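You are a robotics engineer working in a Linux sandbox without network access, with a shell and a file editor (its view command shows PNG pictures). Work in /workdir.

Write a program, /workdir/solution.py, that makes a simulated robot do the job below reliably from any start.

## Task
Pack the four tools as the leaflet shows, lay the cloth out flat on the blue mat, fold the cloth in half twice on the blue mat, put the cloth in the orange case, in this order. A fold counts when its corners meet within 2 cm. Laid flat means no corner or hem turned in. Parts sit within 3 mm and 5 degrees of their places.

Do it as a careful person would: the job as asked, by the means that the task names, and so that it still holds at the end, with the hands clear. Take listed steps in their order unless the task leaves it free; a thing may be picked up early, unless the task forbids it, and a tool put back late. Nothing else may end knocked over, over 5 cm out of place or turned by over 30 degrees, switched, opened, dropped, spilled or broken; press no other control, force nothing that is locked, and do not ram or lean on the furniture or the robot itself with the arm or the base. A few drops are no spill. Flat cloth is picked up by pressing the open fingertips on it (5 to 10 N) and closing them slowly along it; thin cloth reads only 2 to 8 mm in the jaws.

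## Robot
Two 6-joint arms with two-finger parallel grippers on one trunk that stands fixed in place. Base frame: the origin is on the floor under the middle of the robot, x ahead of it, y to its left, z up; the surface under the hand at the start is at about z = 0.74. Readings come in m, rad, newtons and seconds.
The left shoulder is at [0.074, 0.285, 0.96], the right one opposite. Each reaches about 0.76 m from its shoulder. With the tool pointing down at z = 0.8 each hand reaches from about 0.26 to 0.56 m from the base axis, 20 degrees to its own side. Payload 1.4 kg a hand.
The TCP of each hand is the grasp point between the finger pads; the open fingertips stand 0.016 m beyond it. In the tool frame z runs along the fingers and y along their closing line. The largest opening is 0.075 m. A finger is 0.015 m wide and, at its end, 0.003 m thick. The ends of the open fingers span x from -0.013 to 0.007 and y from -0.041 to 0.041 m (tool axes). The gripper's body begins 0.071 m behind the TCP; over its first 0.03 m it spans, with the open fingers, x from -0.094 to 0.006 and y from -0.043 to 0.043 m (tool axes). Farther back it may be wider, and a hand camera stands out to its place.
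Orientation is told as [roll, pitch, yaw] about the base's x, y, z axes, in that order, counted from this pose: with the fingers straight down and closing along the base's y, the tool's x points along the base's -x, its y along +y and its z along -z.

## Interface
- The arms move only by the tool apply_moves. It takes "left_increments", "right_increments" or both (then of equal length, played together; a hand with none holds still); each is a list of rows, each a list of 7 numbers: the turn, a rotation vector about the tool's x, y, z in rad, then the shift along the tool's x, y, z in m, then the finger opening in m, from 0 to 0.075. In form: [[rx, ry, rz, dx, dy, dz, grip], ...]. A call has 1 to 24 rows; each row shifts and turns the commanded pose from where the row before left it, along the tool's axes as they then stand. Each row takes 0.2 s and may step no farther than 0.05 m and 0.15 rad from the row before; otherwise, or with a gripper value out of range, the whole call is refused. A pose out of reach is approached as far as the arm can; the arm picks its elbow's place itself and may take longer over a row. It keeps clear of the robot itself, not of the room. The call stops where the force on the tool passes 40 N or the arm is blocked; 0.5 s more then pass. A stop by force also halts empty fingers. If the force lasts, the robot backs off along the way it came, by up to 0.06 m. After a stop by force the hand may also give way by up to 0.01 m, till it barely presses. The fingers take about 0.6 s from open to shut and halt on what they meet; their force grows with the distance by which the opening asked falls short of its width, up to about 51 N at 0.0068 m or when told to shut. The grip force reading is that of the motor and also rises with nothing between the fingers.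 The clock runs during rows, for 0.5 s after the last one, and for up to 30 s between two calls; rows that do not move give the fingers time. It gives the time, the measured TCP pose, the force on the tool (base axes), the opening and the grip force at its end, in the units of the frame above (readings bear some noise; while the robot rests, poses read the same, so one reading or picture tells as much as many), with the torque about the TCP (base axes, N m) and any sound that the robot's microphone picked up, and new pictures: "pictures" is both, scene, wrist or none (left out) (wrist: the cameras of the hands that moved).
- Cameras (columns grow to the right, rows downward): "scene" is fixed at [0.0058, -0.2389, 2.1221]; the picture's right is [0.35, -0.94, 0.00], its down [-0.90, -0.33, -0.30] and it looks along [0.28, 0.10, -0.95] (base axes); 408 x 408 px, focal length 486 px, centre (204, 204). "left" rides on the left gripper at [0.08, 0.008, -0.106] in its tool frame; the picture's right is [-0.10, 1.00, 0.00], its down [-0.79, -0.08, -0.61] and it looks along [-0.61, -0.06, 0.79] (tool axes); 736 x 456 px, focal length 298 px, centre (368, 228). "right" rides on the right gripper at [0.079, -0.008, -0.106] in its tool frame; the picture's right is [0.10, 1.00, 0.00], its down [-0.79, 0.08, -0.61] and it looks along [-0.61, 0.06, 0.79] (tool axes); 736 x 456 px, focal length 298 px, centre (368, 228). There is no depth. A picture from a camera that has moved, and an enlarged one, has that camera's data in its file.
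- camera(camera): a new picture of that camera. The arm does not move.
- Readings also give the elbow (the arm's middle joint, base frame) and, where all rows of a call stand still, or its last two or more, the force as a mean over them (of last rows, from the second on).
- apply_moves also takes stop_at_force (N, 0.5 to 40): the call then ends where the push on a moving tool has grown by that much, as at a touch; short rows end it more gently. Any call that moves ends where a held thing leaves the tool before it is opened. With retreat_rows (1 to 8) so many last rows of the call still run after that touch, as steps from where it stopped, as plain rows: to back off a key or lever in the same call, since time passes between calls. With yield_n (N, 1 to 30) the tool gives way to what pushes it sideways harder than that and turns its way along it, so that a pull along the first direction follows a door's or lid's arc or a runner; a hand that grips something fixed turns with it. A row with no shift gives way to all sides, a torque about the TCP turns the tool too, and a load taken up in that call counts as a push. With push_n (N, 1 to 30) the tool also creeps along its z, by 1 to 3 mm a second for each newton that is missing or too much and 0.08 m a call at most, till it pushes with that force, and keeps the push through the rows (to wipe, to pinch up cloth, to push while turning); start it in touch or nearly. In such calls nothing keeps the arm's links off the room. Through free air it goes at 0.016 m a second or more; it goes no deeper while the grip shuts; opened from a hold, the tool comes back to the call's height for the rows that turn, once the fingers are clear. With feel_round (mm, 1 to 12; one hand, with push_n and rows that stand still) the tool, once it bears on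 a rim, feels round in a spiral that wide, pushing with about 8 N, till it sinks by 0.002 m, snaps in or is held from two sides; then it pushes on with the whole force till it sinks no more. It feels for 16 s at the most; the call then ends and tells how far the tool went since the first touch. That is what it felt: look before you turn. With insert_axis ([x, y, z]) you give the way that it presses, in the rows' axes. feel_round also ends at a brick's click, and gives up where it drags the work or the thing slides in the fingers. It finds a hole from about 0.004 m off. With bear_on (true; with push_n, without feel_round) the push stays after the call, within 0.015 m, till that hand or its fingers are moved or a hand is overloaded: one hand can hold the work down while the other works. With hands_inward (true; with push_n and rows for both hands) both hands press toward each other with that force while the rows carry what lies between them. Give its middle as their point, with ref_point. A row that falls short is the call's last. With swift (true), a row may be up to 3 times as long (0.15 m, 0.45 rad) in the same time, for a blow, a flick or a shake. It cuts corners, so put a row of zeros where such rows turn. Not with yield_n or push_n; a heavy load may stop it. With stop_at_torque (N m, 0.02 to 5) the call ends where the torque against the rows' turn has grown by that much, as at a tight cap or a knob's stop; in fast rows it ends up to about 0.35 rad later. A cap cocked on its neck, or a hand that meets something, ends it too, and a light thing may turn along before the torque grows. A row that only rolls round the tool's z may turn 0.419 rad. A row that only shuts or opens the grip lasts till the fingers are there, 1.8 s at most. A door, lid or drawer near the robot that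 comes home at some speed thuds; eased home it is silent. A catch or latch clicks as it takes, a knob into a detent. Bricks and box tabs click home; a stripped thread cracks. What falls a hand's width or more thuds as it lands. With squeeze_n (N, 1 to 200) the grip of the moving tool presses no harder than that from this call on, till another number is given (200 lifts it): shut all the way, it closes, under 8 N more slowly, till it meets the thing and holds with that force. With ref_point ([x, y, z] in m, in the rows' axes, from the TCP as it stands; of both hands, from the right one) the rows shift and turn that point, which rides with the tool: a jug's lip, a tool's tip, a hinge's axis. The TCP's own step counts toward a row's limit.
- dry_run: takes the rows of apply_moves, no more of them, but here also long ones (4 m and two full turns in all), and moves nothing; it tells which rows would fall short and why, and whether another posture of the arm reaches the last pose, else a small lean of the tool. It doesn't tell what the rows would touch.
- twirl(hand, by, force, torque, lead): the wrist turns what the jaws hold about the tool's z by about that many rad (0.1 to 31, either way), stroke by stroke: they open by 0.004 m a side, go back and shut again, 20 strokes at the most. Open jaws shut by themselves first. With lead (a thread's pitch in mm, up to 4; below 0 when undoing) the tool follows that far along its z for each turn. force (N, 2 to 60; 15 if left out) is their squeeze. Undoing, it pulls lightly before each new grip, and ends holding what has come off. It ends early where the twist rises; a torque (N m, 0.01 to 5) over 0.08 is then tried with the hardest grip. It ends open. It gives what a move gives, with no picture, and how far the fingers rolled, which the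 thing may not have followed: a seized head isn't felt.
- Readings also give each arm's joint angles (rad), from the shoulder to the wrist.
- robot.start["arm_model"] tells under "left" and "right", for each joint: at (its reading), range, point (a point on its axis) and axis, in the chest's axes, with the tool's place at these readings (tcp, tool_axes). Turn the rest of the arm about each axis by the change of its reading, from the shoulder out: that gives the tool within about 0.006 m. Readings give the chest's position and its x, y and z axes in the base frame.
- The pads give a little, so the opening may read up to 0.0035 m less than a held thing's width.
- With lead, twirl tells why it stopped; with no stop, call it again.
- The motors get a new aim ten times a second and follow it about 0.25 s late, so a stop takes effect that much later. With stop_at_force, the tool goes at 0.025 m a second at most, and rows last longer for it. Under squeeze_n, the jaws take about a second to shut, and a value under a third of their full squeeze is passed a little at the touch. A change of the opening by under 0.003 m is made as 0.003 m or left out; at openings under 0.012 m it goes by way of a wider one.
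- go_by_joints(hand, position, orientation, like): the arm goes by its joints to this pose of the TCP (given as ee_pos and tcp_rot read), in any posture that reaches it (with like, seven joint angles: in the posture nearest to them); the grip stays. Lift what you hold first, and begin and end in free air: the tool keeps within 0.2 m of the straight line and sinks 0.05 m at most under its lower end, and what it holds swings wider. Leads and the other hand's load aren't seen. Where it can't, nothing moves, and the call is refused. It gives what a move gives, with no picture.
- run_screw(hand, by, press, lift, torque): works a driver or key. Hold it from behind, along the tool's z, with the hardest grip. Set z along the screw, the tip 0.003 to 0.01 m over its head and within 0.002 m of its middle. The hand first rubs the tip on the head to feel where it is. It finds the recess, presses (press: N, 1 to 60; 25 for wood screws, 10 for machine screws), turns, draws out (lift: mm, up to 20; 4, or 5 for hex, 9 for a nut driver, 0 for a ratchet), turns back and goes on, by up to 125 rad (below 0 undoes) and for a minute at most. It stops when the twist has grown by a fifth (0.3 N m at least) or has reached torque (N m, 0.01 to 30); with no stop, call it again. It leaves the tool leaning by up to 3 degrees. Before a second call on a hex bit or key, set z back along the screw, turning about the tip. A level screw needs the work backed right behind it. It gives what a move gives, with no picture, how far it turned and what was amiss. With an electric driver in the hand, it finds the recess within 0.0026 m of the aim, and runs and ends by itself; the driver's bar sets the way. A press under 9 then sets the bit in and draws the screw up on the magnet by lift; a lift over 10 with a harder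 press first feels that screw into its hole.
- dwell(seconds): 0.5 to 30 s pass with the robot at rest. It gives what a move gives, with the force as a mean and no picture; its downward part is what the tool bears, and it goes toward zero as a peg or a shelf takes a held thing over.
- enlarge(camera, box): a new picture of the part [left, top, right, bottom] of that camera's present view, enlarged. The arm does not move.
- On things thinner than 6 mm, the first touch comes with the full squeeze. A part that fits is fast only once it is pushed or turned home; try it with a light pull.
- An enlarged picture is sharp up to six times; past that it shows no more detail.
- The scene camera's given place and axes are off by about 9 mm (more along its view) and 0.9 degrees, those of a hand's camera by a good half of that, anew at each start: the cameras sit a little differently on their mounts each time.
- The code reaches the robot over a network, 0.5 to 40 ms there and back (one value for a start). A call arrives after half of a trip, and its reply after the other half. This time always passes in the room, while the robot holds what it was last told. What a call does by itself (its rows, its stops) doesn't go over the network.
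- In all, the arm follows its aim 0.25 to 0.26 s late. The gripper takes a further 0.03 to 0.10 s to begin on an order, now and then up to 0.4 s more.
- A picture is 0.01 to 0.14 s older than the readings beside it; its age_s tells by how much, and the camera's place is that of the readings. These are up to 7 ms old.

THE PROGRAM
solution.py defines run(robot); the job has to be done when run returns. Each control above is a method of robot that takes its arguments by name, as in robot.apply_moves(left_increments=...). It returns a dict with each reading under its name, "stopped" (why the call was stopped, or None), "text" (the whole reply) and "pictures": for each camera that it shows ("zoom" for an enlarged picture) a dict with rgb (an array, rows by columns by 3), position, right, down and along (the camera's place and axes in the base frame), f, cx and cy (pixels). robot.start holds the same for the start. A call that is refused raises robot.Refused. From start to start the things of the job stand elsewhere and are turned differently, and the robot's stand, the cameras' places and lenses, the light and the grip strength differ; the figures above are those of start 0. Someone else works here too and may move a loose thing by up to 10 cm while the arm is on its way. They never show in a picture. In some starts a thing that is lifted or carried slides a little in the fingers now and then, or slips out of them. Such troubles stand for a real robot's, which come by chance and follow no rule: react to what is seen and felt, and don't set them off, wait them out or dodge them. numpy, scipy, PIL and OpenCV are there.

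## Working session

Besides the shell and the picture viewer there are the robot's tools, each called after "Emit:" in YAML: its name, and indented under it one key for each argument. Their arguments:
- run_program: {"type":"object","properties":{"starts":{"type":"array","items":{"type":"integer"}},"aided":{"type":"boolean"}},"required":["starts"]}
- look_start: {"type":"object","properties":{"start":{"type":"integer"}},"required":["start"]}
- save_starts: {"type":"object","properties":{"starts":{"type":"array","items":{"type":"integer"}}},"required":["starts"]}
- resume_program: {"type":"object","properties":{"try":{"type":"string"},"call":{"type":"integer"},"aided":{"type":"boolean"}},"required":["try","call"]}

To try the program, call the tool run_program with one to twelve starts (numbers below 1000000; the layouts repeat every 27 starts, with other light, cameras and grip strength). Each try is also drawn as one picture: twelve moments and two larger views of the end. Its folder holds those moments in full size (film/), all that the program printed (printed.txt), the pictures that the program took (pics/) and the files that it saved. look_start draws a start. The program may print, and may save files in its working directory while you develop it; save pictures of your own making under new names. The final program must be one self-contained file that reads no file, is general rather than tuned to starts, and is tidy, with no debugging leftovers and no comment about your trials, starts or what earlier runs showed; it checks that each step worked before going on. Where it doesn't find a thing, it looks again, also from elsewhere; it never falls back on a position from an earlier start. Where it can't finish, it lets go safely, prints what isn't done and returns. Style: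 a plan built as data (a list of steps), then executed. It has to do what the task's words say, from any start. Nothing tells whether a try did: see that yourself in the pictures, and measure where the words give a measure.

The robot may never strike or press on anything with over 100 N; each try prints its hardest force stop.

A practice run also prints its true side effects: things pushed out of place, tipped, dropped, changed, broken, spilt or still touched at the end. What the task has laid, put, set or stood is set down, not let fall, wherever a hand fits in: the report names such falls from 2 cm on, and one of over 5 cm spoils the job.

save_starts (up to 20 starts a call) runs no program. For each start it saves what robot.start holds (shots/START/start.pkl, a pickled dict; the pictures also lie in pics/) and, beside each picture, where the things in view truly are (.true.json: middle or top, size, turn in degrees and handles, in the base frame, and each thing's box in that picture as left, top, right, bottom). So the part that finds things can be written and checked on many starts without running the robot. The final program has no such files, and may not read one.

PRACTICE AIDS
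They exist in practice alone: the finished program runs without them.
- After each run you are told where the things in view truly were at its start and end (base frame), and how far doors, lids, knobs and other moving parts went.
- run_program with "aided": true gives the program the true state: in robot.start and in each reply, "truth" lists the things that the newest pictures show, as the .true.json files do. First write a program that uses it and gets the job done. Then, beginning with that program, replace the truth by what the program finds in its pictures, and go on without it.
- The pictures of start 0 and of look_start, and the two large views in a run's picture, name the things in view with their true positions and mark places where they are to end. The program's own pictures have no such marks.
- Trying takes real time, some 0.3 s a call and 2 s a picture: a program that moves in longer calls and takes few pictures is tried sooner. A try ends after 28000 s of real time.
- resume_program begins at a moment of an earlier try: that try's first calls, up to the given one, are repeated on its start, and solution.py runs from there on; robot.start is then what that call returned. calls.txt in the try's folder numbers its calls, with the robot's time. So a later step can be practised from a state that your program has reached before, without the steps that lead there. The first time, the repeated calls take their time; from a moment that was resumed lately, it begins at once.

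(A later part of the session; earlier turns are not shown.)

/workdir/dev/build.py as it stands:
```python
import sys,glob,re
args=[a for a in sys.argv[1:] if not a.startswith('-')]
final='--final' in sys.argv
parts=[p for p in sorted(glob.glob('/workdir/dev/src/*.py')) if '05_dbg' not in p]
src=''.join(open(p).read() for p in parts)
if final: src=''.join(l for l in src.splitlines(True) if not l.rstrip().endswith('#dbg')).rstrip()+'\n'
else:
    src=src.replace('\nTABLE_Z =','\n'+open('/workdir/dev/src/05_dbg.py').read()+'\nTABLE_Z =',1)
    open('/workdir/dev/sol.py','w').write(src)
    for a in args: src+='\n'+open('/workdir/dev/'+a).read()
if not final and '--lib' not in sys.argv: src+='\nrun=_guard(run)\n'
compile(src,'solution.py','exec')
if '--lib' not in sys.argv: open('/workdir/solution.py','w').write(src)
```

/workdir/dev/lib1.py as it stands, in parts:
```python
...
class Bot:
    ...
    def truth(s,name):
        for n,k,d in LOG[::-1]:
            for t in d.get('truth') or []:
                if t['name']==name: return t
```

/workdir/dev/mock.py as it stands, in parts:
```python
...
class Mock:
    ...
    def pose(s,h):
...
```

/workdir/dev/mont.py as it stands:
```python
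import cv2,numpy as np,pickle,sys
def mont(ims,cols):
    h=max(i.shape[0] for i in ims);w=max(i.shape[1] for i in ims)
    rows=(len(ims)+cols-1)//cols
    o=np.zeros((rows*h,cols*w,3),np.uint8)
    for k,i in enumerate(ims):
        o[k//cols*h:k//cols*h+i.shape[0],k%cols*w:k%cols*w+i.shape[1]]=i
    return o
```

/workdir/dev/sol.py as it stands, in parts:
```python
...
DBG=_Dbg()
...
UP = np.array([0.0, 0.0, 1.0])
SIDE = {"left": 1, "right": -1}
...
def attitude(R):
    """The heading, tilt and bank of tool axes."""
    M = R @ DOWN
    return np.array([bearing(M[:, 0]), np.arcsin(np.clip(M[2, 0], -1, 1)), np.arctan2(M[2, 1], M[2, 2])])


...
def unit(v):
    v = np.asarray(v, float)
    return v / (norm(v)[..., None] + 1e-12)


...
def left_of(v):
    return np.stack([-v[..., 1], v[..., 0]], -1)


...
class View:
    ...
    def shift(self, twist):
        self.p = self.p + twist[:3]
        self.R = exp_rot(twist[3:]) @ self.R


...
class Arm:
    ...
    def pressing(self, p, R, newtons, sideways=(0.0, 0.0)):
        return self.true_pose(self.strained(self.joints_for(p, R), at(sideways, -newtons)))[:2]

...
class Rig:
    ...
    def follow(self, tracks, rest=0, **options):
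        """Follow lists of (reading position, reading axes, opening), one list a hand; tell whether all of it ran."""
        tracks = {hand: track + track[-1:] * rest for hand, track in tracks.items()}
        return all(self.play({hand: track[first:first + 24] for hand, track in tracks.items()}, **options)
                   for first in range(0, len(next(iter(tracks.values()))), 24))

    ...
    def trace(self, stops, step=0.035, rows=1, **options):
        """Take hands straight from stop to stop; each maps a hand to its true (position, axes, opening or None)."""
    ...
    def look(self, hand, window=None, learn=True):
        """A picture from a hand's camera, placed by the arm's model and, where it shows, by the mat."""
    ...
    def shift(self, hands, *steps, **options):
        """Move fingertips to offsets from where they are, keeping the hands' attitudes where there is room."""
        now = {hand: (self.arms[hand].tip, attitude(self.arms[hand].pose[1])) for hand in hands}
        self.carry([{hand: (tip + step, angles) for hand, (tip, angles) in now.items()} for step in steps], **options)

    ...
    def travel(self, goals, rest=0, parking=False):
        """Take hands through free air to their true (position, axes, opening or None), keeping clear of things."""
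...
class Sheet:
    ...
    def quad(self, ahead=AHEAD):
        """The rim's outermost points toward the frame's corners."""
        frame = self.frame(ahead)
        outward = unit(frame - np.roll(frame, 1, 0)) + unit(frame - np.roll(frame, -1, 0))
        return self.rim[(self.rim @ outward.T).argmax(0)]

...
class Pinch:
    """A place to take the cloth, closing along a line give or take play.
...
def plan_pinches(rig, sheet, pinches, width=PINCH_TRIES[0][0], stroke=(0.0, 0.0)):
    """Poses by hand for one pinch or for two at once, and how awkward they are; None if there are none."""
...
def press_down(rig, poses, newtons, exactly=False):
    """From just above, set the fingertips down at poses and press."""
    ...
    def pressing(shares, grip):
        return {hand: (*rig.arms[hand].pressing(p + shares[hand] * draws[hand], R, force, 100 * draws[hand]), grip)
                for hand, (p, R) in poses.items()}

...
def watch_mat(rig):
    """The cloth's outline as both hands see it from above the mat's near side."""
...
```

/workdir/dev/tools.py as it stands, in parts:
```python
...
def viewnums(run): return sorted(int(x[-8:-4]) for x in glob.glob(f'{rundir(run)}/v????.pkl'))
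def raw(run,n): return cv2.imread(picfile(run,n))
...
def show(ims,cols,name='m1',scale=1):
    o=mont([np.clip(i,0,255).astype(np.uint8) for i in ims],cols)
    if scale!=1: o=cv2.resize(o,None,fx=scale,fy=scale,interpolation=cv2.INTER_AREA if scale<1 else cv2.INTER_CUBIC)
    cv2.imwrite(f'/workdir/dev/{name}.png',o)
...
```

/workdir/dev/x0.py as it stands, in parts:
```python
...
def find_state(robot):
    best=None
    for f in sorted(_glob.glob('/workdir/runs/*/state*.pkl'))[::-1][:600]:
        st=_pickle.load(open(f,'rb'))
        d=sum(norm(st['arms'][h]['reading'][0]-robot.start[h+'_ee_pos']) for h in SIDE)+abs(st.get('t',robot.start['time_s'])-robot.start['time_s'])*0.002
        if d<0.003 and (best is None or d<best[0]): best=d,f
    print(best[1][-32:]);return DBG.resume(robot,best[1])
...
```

View /workdir/dev/m2.png

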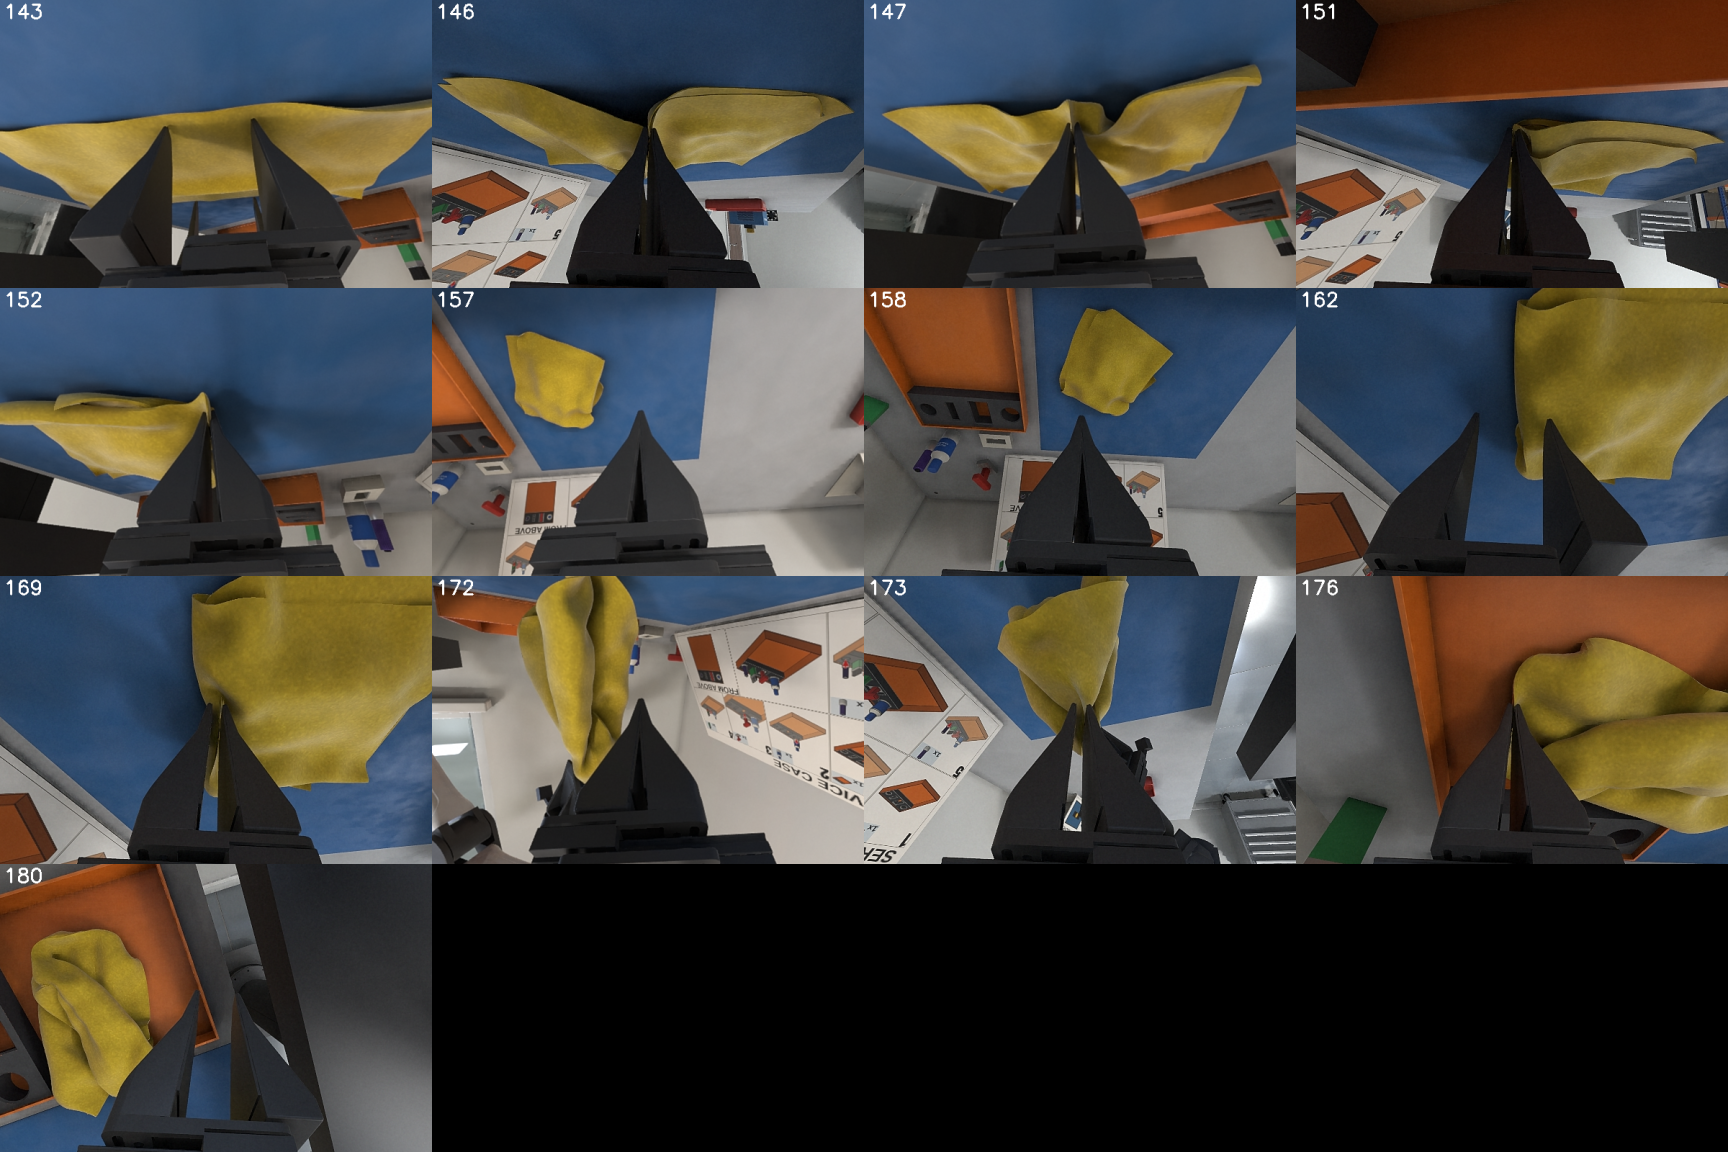

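View /workdir/dev/m1.png

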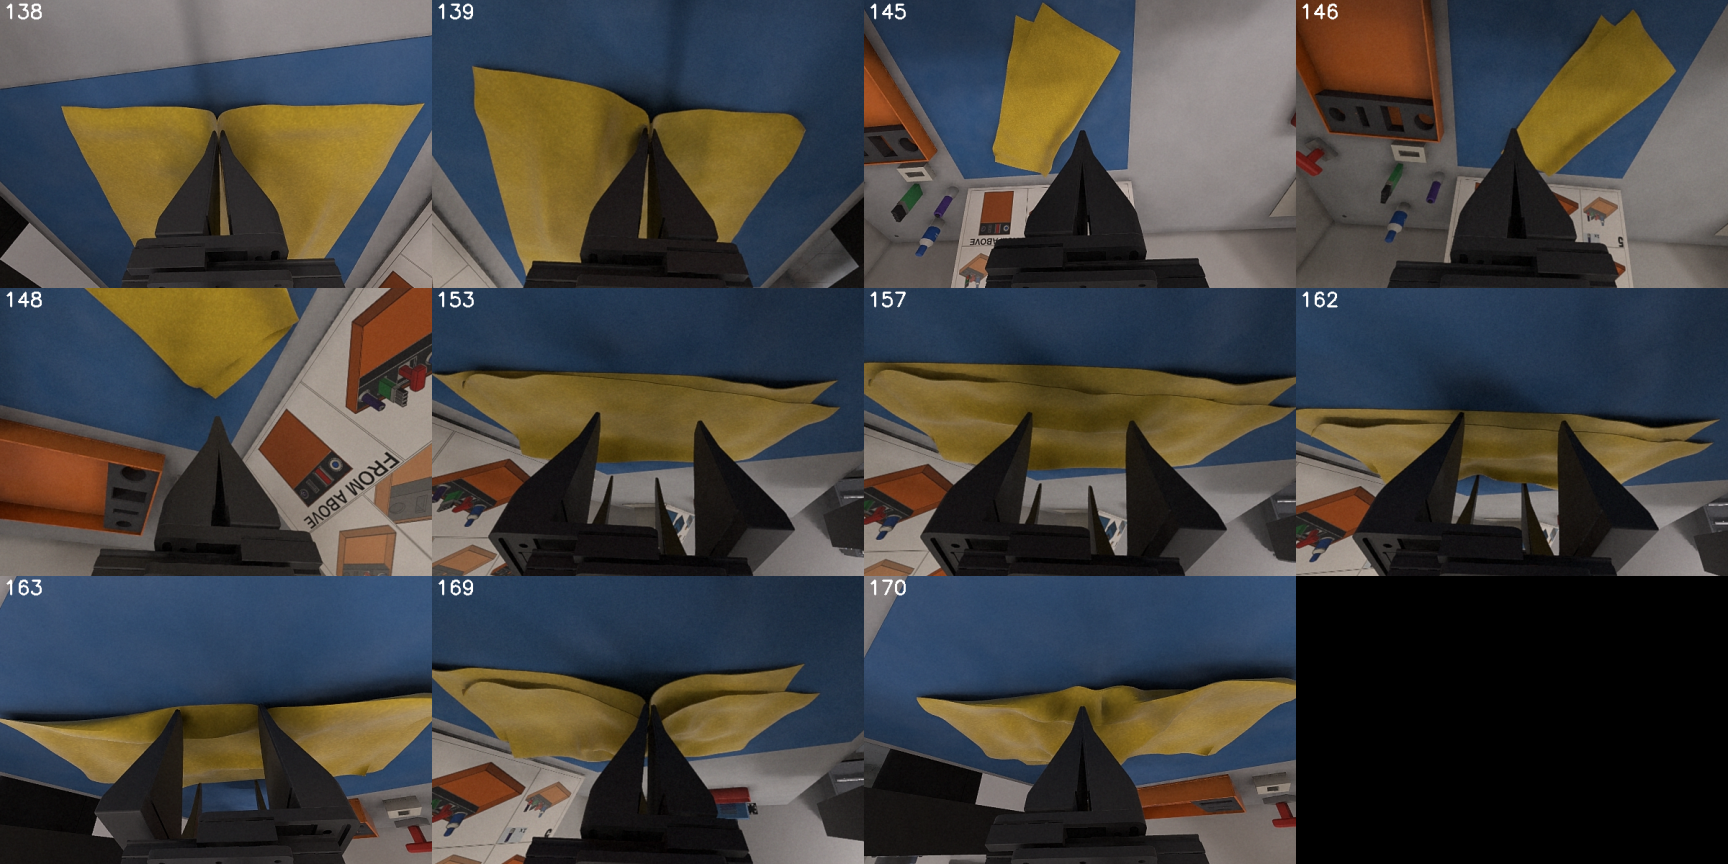

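```bash
cd /workdir/dev; cat e17.py; ls ../runs | tail -12; for r in ../runs/027* ../runs/028*; do echo $r; cat $r/printed.txt | cut -c1-220; ls $r/pics | grep -c png; done
```

```text
def sides_now(rig):
    C=np.array(DBG.truth['cloth']['own_corners'])[:,:2];o=np.argsort(C[:,1]);r={}
    for h,j in(('right',o[:2]),('left',o[2:])): r[h]=C[j[np.argsort(C[j,0])]]
    return r
def trial(rig,off,w,F,rows,inset=0.018,pic=True):
    S=sides_now(rig);poses={}
    for h,(a,b) in S.items():
        e=unit(b-a);m=(a+b)/2+off*e-SIDE[h]*left_of(e)*inset
        hd=bearing(-SIDE[h]*left_of(e));t=0.0
        poses[h]=Pinch(h,m,e).pose(m,hd,t)
    rig.travel({h:(p+0.03*UP,R,w) for h,(p,R) in poses.items()})
    press_down(rig,poses,F,True)
    t0={h:(rig.arms[h].tip[:2]-S[h].mean(0))@unit(S[h][1]-S[h][0]) for h in SIDE};stops=[]
    for k in range(3):
        n=max(1,int(np.ceil(rows*rig.arms['left'].grip/w)))
        if rig.follow({h:[(*rig.arms[h].command,g) for g in np.linspace(rig.arms[h].grip,0,n+1)[1:]] for h in SIDE},rest=1): break
        stops.append([round(rig.arms[h].opening*1000) for h in SIDE])
        rig.trace([{h:(*rig.arms[h].pressing(p,R,F),None) for h,(p,R) in poses.items()}],rows=1)
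    w1={h:rig.arms[h].opening for h in SIDE}
    rig.shift(SIDE,0.02*UP,step=0.02,rest=1)
    T=sides_now(rig);out=[]
    for h in SIDE:
        t=rig.arms[h].tip[:2];e=unit(S[h][1]-S[h][0]);dn,df=(t-T[h][0])@e,(T[h][1]-t)@e
        out.append(f'{h[0]} len {norm(S[h][1]-S[h][0])*1000:.0f} at {t0[h]*1000:+.0f} w {w1[h]*1000:.1f}>{rig.arms[h].opening*1000:.1f} crest {(dn-df)*500:+.0f} took {(norm(S[h][1]-S[h][0])-dn-df)*1000:.0f}')
    print(f'off {off*1000:+.0f} w{w*1000:.0f} F{F} r{rows} stops {stops}',' | '.join(out));DBG.log('TRIAL',off,w,out)
    if pic: rig.look('left',window=(218,80,518,266))
    unpinch(rig,w+0.006)
def run(robot):
    rig,ex=find_state(robot)
    if rig.mat[1]>0.08:
        for off,w in((0,.06),(.062,.06),(-.056,.06),(.028,.06),(-.022,.06),(.085,.06),(-.04,.06),(0.007,.06)): trial(rig,off,w,8.5,8)
    else:
        for off,w,rows in((0,.04,7),(.062,.04,7),(-.05,.04,7),(.03,.04,1),(-.022,.04,1),(.085,.072,1),(-.04,.072,1),(0.007,.072,1)): trial(rig,off,w,8.5,rows)
026_start4
026_start5
026_start7
026_start8
027_start11
028_start25
029_start11
030_start11
031_start11
032_start11
033_start11
034_start25
../runs/027_start11
r/runs/026_start11/state0110.pkl
off +0 w60 F8.5 r8 stops [] l len 293 at -4 w 1.7>1.7 crest -2 took 34 | r len 311 at -2 w 1.9>1.9 crest -2 took 38
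off +62 w60 F8.5 r8 stops [[38, 38], [22, 22]] l len 259 at +60 w 7.6>7.1 crest +74 took 28 | r len 272 at +60 w 8.8>2.1 crest +80 took 39
off -56 w60 F8.5 r8 stops [[45, 46], [31, 31], [7, 11]] l len 242 at -59 w 7.3>7.3 crest -64 took 18 | r len 249 at -56 w 7.1>6.7 crest -69 took 21
off +28 w60 F8.5 r8 stops [[46, 45]] l len 224 at +26 w 2.1>2.1 crest +41 took 26 | r len 228 at +27 w 2.1>2.1 crest +46 took 39
off -22 w60 F8.5 r8 stops [[46, 45]] l len 206 at -25 w 6.9>2.5 crest -41 took 20 | r len 197 at -24 w 1.9>1.9 crest -25 took -1
off +85 w60 F8.5 r8 stops [[23, 23]] l len 193 at +82 w 2.1>1.9 crest +83 took 28 | r len 199 at +84 w 1.9>1.9 crest +84 took 29
off -40 w60 F8.5 r8 stops [] l len 175 at -44 w 2.5>2.5 crest -54 took 22 | r len 152 at -41 w 2.3>2.3 crest -52 took 21
off +7 w60 F8.5 r8 stops [[45, 46], [20, 23], [16, 13]] l len 171 at +5 w 13.0>16.2 crest +15 took 18 | r len 149 at +6 w 15.1>15.8 crest +2 took -2
8
../runs/028_start25
r/runs/026_start25/state0125.pkl
off +0 w40 F8.5 r7 stops [[24, 23], [14, 13]] l len 308 at -1 w 0.0>0.0 crest -6 took 3 | r len 299 at -2 w 5.3>1.7 crest +1 took 34
off +62 w40 F8.5 r7 stops [] l len 306 at +59 w 1.9>1.9 crest +66 took 27 | r len 262 at +60 w 2.3>2.3 crest +68 took 14
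off -50 w40 F8.5 r7 stops [[29, 29], [18, 19]] l len 281 at -51 w 0.0>0.0 crest -53 took 2 | r len 250 at -51 w 6.3>1.7 crest -53 took 4
off +30 w40 F8.5 r1 stops [] l len 279 at +28 w 0.0>0.0 crest +36 took 8 | r len 253 at +28 w 1.9>0.0 crest +29 took 0
off -22 w40 F8.5 r1 stops [] l len 270 at -24 w 1.9>1.9 crest -34 took 21 | r len 253 at -24 w 2.1>2.1 crest -35 took 24
off +85 w72 F8.5 r1 stops [] l len 258 at +83 w 2.1>2.1 crest +104 took 38 | r len 231 at +81 w 3.4>2.7 crest +92 took 48
off -40 w72 F8.5 r1 stops [] l len 236 at -42 w 2.9>2.9 crest -58 took 37 | r len 212 at -42 w 6.3>2.1 crest -54 took 22
off +7 w72 F8.5 r1 stops [] l len 214 at +5 w 2.1>2.1 crest +11 took 10 | r len 196 at +4 w 6.1>2.3 crest +25 took 41
8
```

```bash
cd /workdir/dev; cat > e21.py <<'E'
def run(robot):
    rig,ex=find_state(robot)
    sheet=watch_mat(rig)
    near_right, far_right, far_left, near_left = sheet.quad()
    middles = {"right": (near_right + far_right) / 2, "left": (near_left + far_left) / 2}
    across = unit(middles["left"] - middles["right"]);w=0.066
    poses=plan_pinches(rig,sheet,[Pinch(hand, middles[hand] - 0.014 * SIDE[hand] * across, left_of(across), -2 * SIDE[hand] * across,play=0.1, leeway=0.0) for hand in SIDE],w)[0]
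    rig.travel({h:(p+0.035*UP,R,w) for h,(p,R) in poses.items()})
    def pics():
        for h in SIDE: rig.look(h,window=(248,125,488,274))
    press_down(rig,poses,8.5,True);pics()
    for g in (0.061,0.056,0.050,0.044,0.038,0.030,0.020):
        ok=rig.follow({h:[(*rig.arms[h].command,g)] for h in SIDE})
        if not ok:
            rig.trace([{h:(*rig.arms[h].pressing(p,R,8.5),g) for h,(p,R) in poses.items()}],rows=1)
        pics();print(g,ok,[round(rig.arms[h].opening,4) for h in SIDE],(np.array(DBG.truth['cloth']['own_corners'])[:,:2]*1000).round().astype(int).tolist(),[(rig.arms[h].tip*1000).round().tolist() for h in SIDE])
E
python build.py x0.py e21.py && python mock.py 026_start11:110 | tail -2
```

```text
0.02 True [0.02, 0.02] [[532, 225], [239, 229], [229, -78], [540, -74]] [[382.0, 214.0, 742.0], [382.0, -65.0, 742.0]]
026_start11:110 sim 222 cpu 2
```

Emit:
resume_program:
  try: "026_start25"
  call: 125
  aided: true

```text
start 25: the program ran to its end; ended at 247 s after 33 calls; force stops 0; side effects: screen cloth is still touched; picture: runs/035_start25/film.png
truly, at the start (base frame, m): screen spray middle [0.729, -0.4, 0.793], turned 149.0 degrees; module puller middle [0.536, -0.54, 0.772], turned 120.0 degrees; dusting brush middle [0.585, -0.384, 0.785], turned -17.0 degrees; pocket torch middle [0.596, -0.29, 0.782], turned 98.0 degrees; cloth middle [0.357, 0.32, 0.757], its own corners [[0.227, 0.315, 0.745], [0.3, 0.292, 0.74], [0.446, 0.263, 0.743], [0.423, 0.455, 0.741]], 33% lying open; blue mat top [0.36, -0.04, 0.742], turned -90.0 degrees; orange case top [0.288, -0.375, 0.744], turned -90.0 degrees; service case middle [0.325, -0.375, 0.758], turned -90.0 degrees; brush holder middle [0.52, -0.345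, 0.749], turned -90.0 degrees; case leaflet middle [0.689, -0.037, 0.873], turned -91.0 degrees
truly, at the end (base frame, m): screen spray middle [0.729, -0.4, 0.793], turned 149.0 degrees; module puller middle [0.536, -0.54, 0.772], turned 120.0 degrees; dusting brush middle [0.585, -0.384, 0.785], turned -17.0 degrees; pocket torch middle [0.596, -0.29, 0.782], turned 98.0 degrees; cloth middle [0.395, -0.018, 0.744], its own corners [[0.264, 0.148, 0.743], [0.257, -0.162, 0.755], [0.522, -0.181, 0.743], [0.544, 0.131, 0.743]], 89% lying open; blue mat top [0.36, -0.04, 0.742], turned -90.0 degrees; orange case top [0.288, -0.375, 0.744], turned -90.0 degrees; service case middle [0.325, -0.375, 0.758], turned -90.0 degrees; brush holder middle [0.52, -0.345, 0.749], turned -90.0 degrees; case leaflet middle [0.689, -0.037, 0.873], turned -91.0 degrees; scrap tray middle [0.38, 0.545, 0.755], turned -90.0 degrees
r/runs/026_start25/state0125.pkl
0.061 True [0.0594, 0.059] [[244, 147], [235, -160], [532, -175], [549, 133]] [[395.0, 119.0, 743.0], [385.0, -158.0, 743.0]]
0.056 True [0.0548, 0.0556] [[246, 148], [237, -161], [531, -176], [549, 133]] [[395.0, 119.0, 743.0], [385.0, -158.0, 743.0]]
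0.05 False [0.0481, 0.0483] [[250, 149], [241, -162], [530, -178], [548, 133]] [[396.0, 119.0, 743.0], [385.0, -157.0, 743.0]]
0.044 True [0.0435, 0.0428] [[253, 149], [244, -162], [529, -179], [548, 132]] [[395.0, 120.0, 743.0], [385.0, -157.0, 743.0]]
0.038 False [0.0359, 0.0363] [[256, 148], [249, -162], [527, -179], [548, 131]] [[395.0, 120.0, 743.0], [386.0, -157.0, 743.0]]
0.03 True [0.0286, 0.0294] [[258, 148], [254, -163], [523, -181], [547, 130]] [[394.0, 121.0, 742.0], [386.0, -157.0, 743.0]]
0.02 False [0.0189, 0.0197] [[264, 148], [257, -162], [522, -181], [544, 131]] [[395.0, 121.0, 743.0], [385.0, -157.0, 743.0]]
```

```bash
cd /workdir/dev; cat > q2.py <<'E'
from tools import *
r=sys.argv[1];N=viewnums(r)[-16:]
ims=[raw(r,n) for n in N];print(ims[0].shape)
def f(i):
    i=cv2.resize(i,(736,456));return i[40:330]
show([f(i) for i in ims],2)
E
python q2.py 035_start25
```

```text
(456, 736, 3)
```

View /workdir/dev/m1.png

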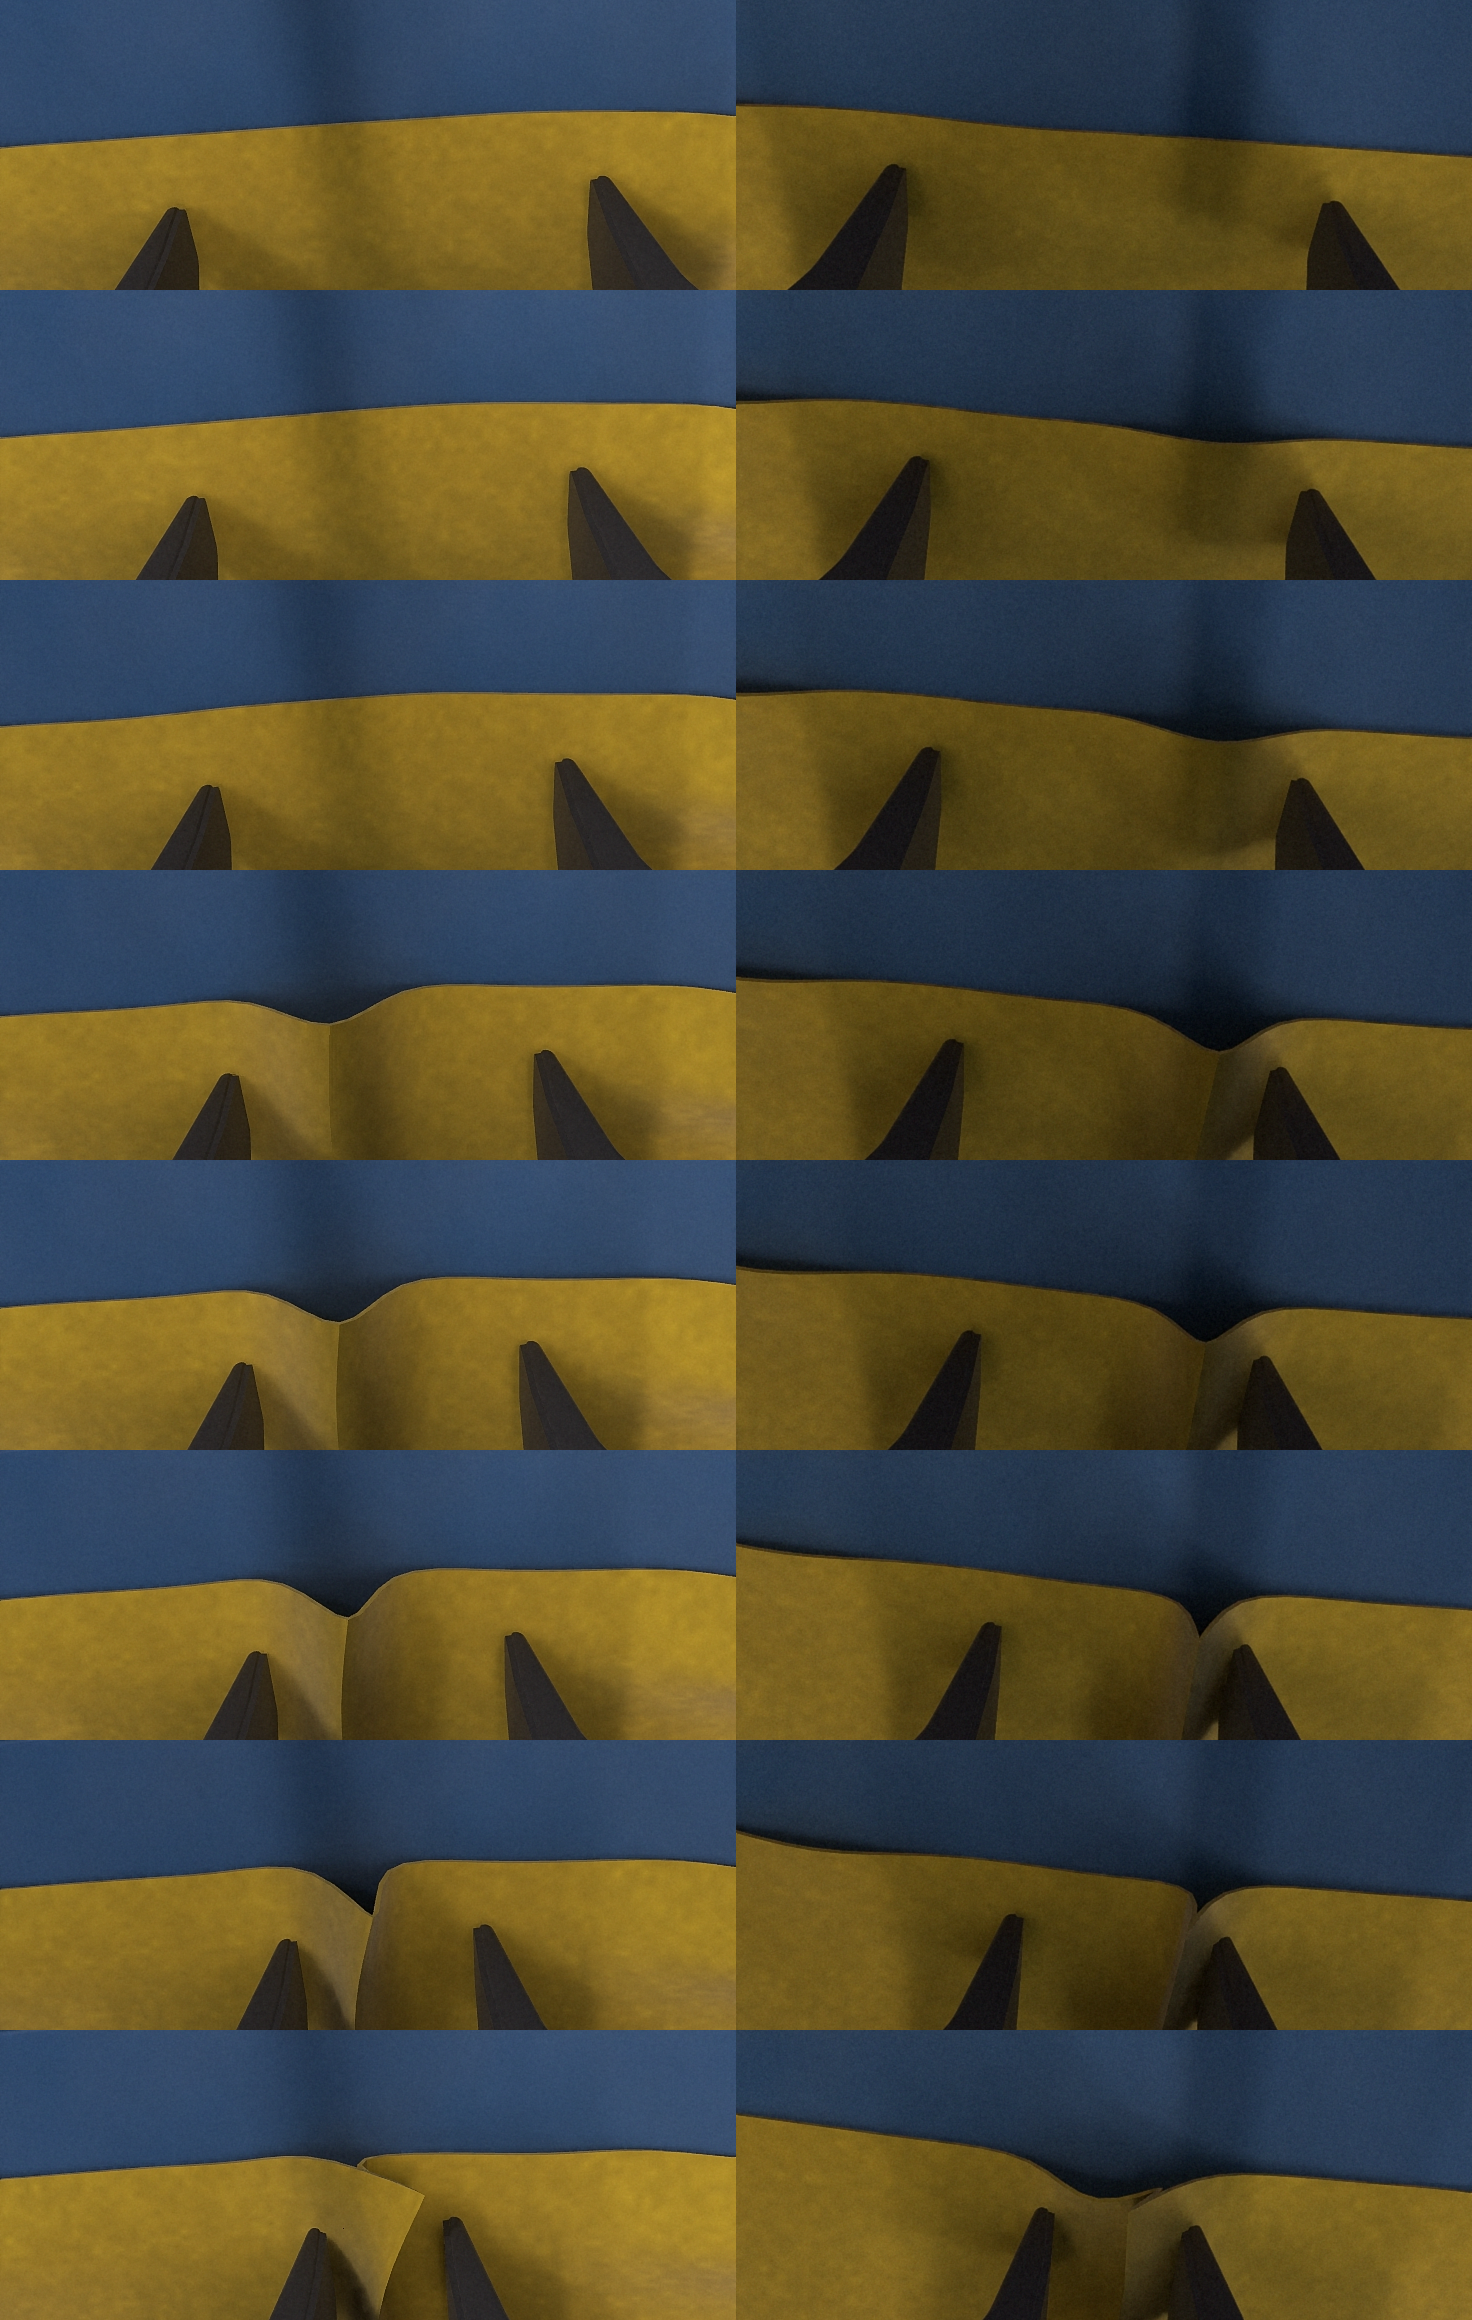

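```bash
cd /workdir/dev; cat > e21.py <<'E'
def run(robot):
    rig,ex=find_state(robot)
    sheet=watch_mat(rig)
    near_right, far_right, far_left, near_left = sheet.quad()
    middles = {"right": (near_right + far_right) / 2, "left": (near_left + far_left) / 2}
    across = unit(middles["left"] - middles["right"]);W={'left':0.066,'right':0.044};F=20
    poses=plan_pinches(rig,sheet,[Pinch(hand, middles[hand] - 0.014 * SIDE[hand] * across, left_of(across), -2 * SIDE[hand] * across,play=0.1, leeway=0.0) for hand in SIDE],0.066)[0]
    rig.travel({h:(p+0.035*UP,R,W[h]) for h,(p,R) in poses.items()})
    def pics():
        for h in SIDE: rig.look(h,window=(248,125,488,274))
    press_down(rig,poses,F,True);pics()
    print([np.degrees(attitude(a.pose[1])).round(1).tolist() for a in rig.arms.values()],[a.force.round(1).tolist() for a in rig.arms.values()])
    for g in (0.85,0.7,0.55,0.42,0.28,0.0):
        ok=rig.follow({h:[(*rig.arms[h].command,g*W[h])] for h in SIDE})
        if not ok:
            rig.trace([{h:(*rig.arms[h].pressing(p,R,F),g*W[h]) for h,(p,R) in poses.items()}],rows=1)
        pics();print(g,ok,[round(rig.arms[h].opening,4) for h in SIDE],(np.array(DBG.truth['cloth']['own_corners'])[:,0]*1000).round().astype(int).tolist(),[(rig.arms[h].tip*1000).round().tolist() for h in SIDE])
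    rig.shift(SIDE,0.025*UP,step=0.02,rest=1);pics();print([a.opening for a in rig.arms.values()],(np.array(DBG.truth['cloth']['own_corners'])[:,0]*1000).round().astype(int).tolist(),[(rig.arms[h].tip*1000).round().tolist() for h in SIDE])
E
python build.py x0.py e21.py && python mock.py 026_start25:125 | tail -2
```

```text
[0.002, 0.002] [243, 234, 533, 551] [[374.0, 137.0, 768.0], [365.0, -163.0, 768.0]]
026_start25:125 sim 244 cpu 2
```

Emit:
resume_program:
  try: "026_start25"
  call: 125
  aided: true

```text
start 25: the program ran to its end; ended at 252 s after 32 calls; force stops 0; side effects: screen cloth is still touched; picture: runs/036_start25/film.png
truly, at the start (base frame, m): screen spray middle [0.729, -0.4, 0.793], turned 149.0 degrees; module puller middle [0.536, -0.54, 0.772], turned 120.0 degrees; dusting brush middle [0.585, -0.384, 0.785], turned -17.0 degrees; pocket torch middle [0.596, -0.29, 0.782], turned 98.0 degrees; cloth middle [0.357, 0.32, 0.757], its own corners [[0.227, 0.315, 0.745], [0.3, 0.292, 0.74], [0.446, 0.263, 0.743], [0.423, 0.455, 0.741]], 33% lying open; blue mat top [0.36, -0.04, 0.742], turned -90.0 degrees; orange case top [0.288, -0.375, 0.744], turned -90.0 degrees; service case middle [0.325, -0.375, 0.758], turned -90.0 degrees; brush holder middle [0.52, -0.345, 0.749], turned -90.0 degrees; case leaflet middle [0.689, -0.037, 0.873], turned -91.0 degrees
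truly, at the end (base frame, m): screen spray middle [0.729, -0.4, 0.793], turned 149.0 degrees; module puller middle [0.536, -0.54, 0.772], turned 120.0 degrees; dusting brush middle [0.585, -0.384, 0.785], turned -17.0 degrees; pocket torch middle [0.596, -0.29, 0.782], turned 98.0 degrees; cloth middle [0.388, -0.013, 0.747], its own corners [[0.271, 0.151, 0.744], [0.253, -0.158, 0.754], [0.52, -0.168, 0.746], [0.508, 0.143, 0.743]], 82% lying open; blue mat top [0.36, -0.04, 0.742], turned -90.0 degrees; orange case top [0.288, -0.375, 0.744], turned -90.0 degrees; service case middle [0.325, -0.375, 0.758], turned -90.0 degrees; brush holder middle [0.52, -0.345, 0.749], turned -90.0 degrees; case leaflet middle [0.689, -0.037, 0.873], turned -91.0 degrees; scrap tray middle [0.38, 0.545, 0.755], turned -90.0 degrees
r/runs/026_start25/state0125.pkl
[[-91.4, -0.0, -0.4], [88.1, 0.1, 0.6]] [[0.3, -1.7, 17.7], [-1.0, -0.6, 18.5]]
0.85 True [0.0569, 0.0372] [247, 239, 532, 547] [[392.0, 121.0, 741.0], [384.0, -157.0, 742.0]]
0.7 False [0.0451, 0.0313] [252, 241, 531, 542] [[393.0, 120.0, 740.0], [385.0, -157.0, 741.0]]
0.55 True [0.0361, 0.0227] [256, 245, 531, 538] [[393.0, 121.0, 740.0], [385.0, -157.0, 741.0]]
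0.42 False [0.0273, 0.0168] [260, 248, 530, 530] [[393.0, 122.0, 740.0], [385.0, -156.0, 741.0]]
0.28 True [0.0185, 0.0122] [262, 249, 528, 523] [[392.0, 122.0, 740.0], [384.0, -157.0, 741.0]]
0.0 True [0.0067, 0.0042] [268, 254, 525, 512] [[393.0, 122.0, 740.0], [385.0, -157.0, 741.0]]
[0.0021, 0.0019] [271, 253, 520, 508] [[392.0, 123.0, 757.0], [382.0, -157.0, 759.0]]
```

```bash
cd /workdir/dev; sed -i 's/show(\[f(i) for i in ims\],2)/show([f(i) for i in ims],2,scale=0.7)/' q2.py; python q2.py 036_start25
```

```text
(456, 736, 3)
```

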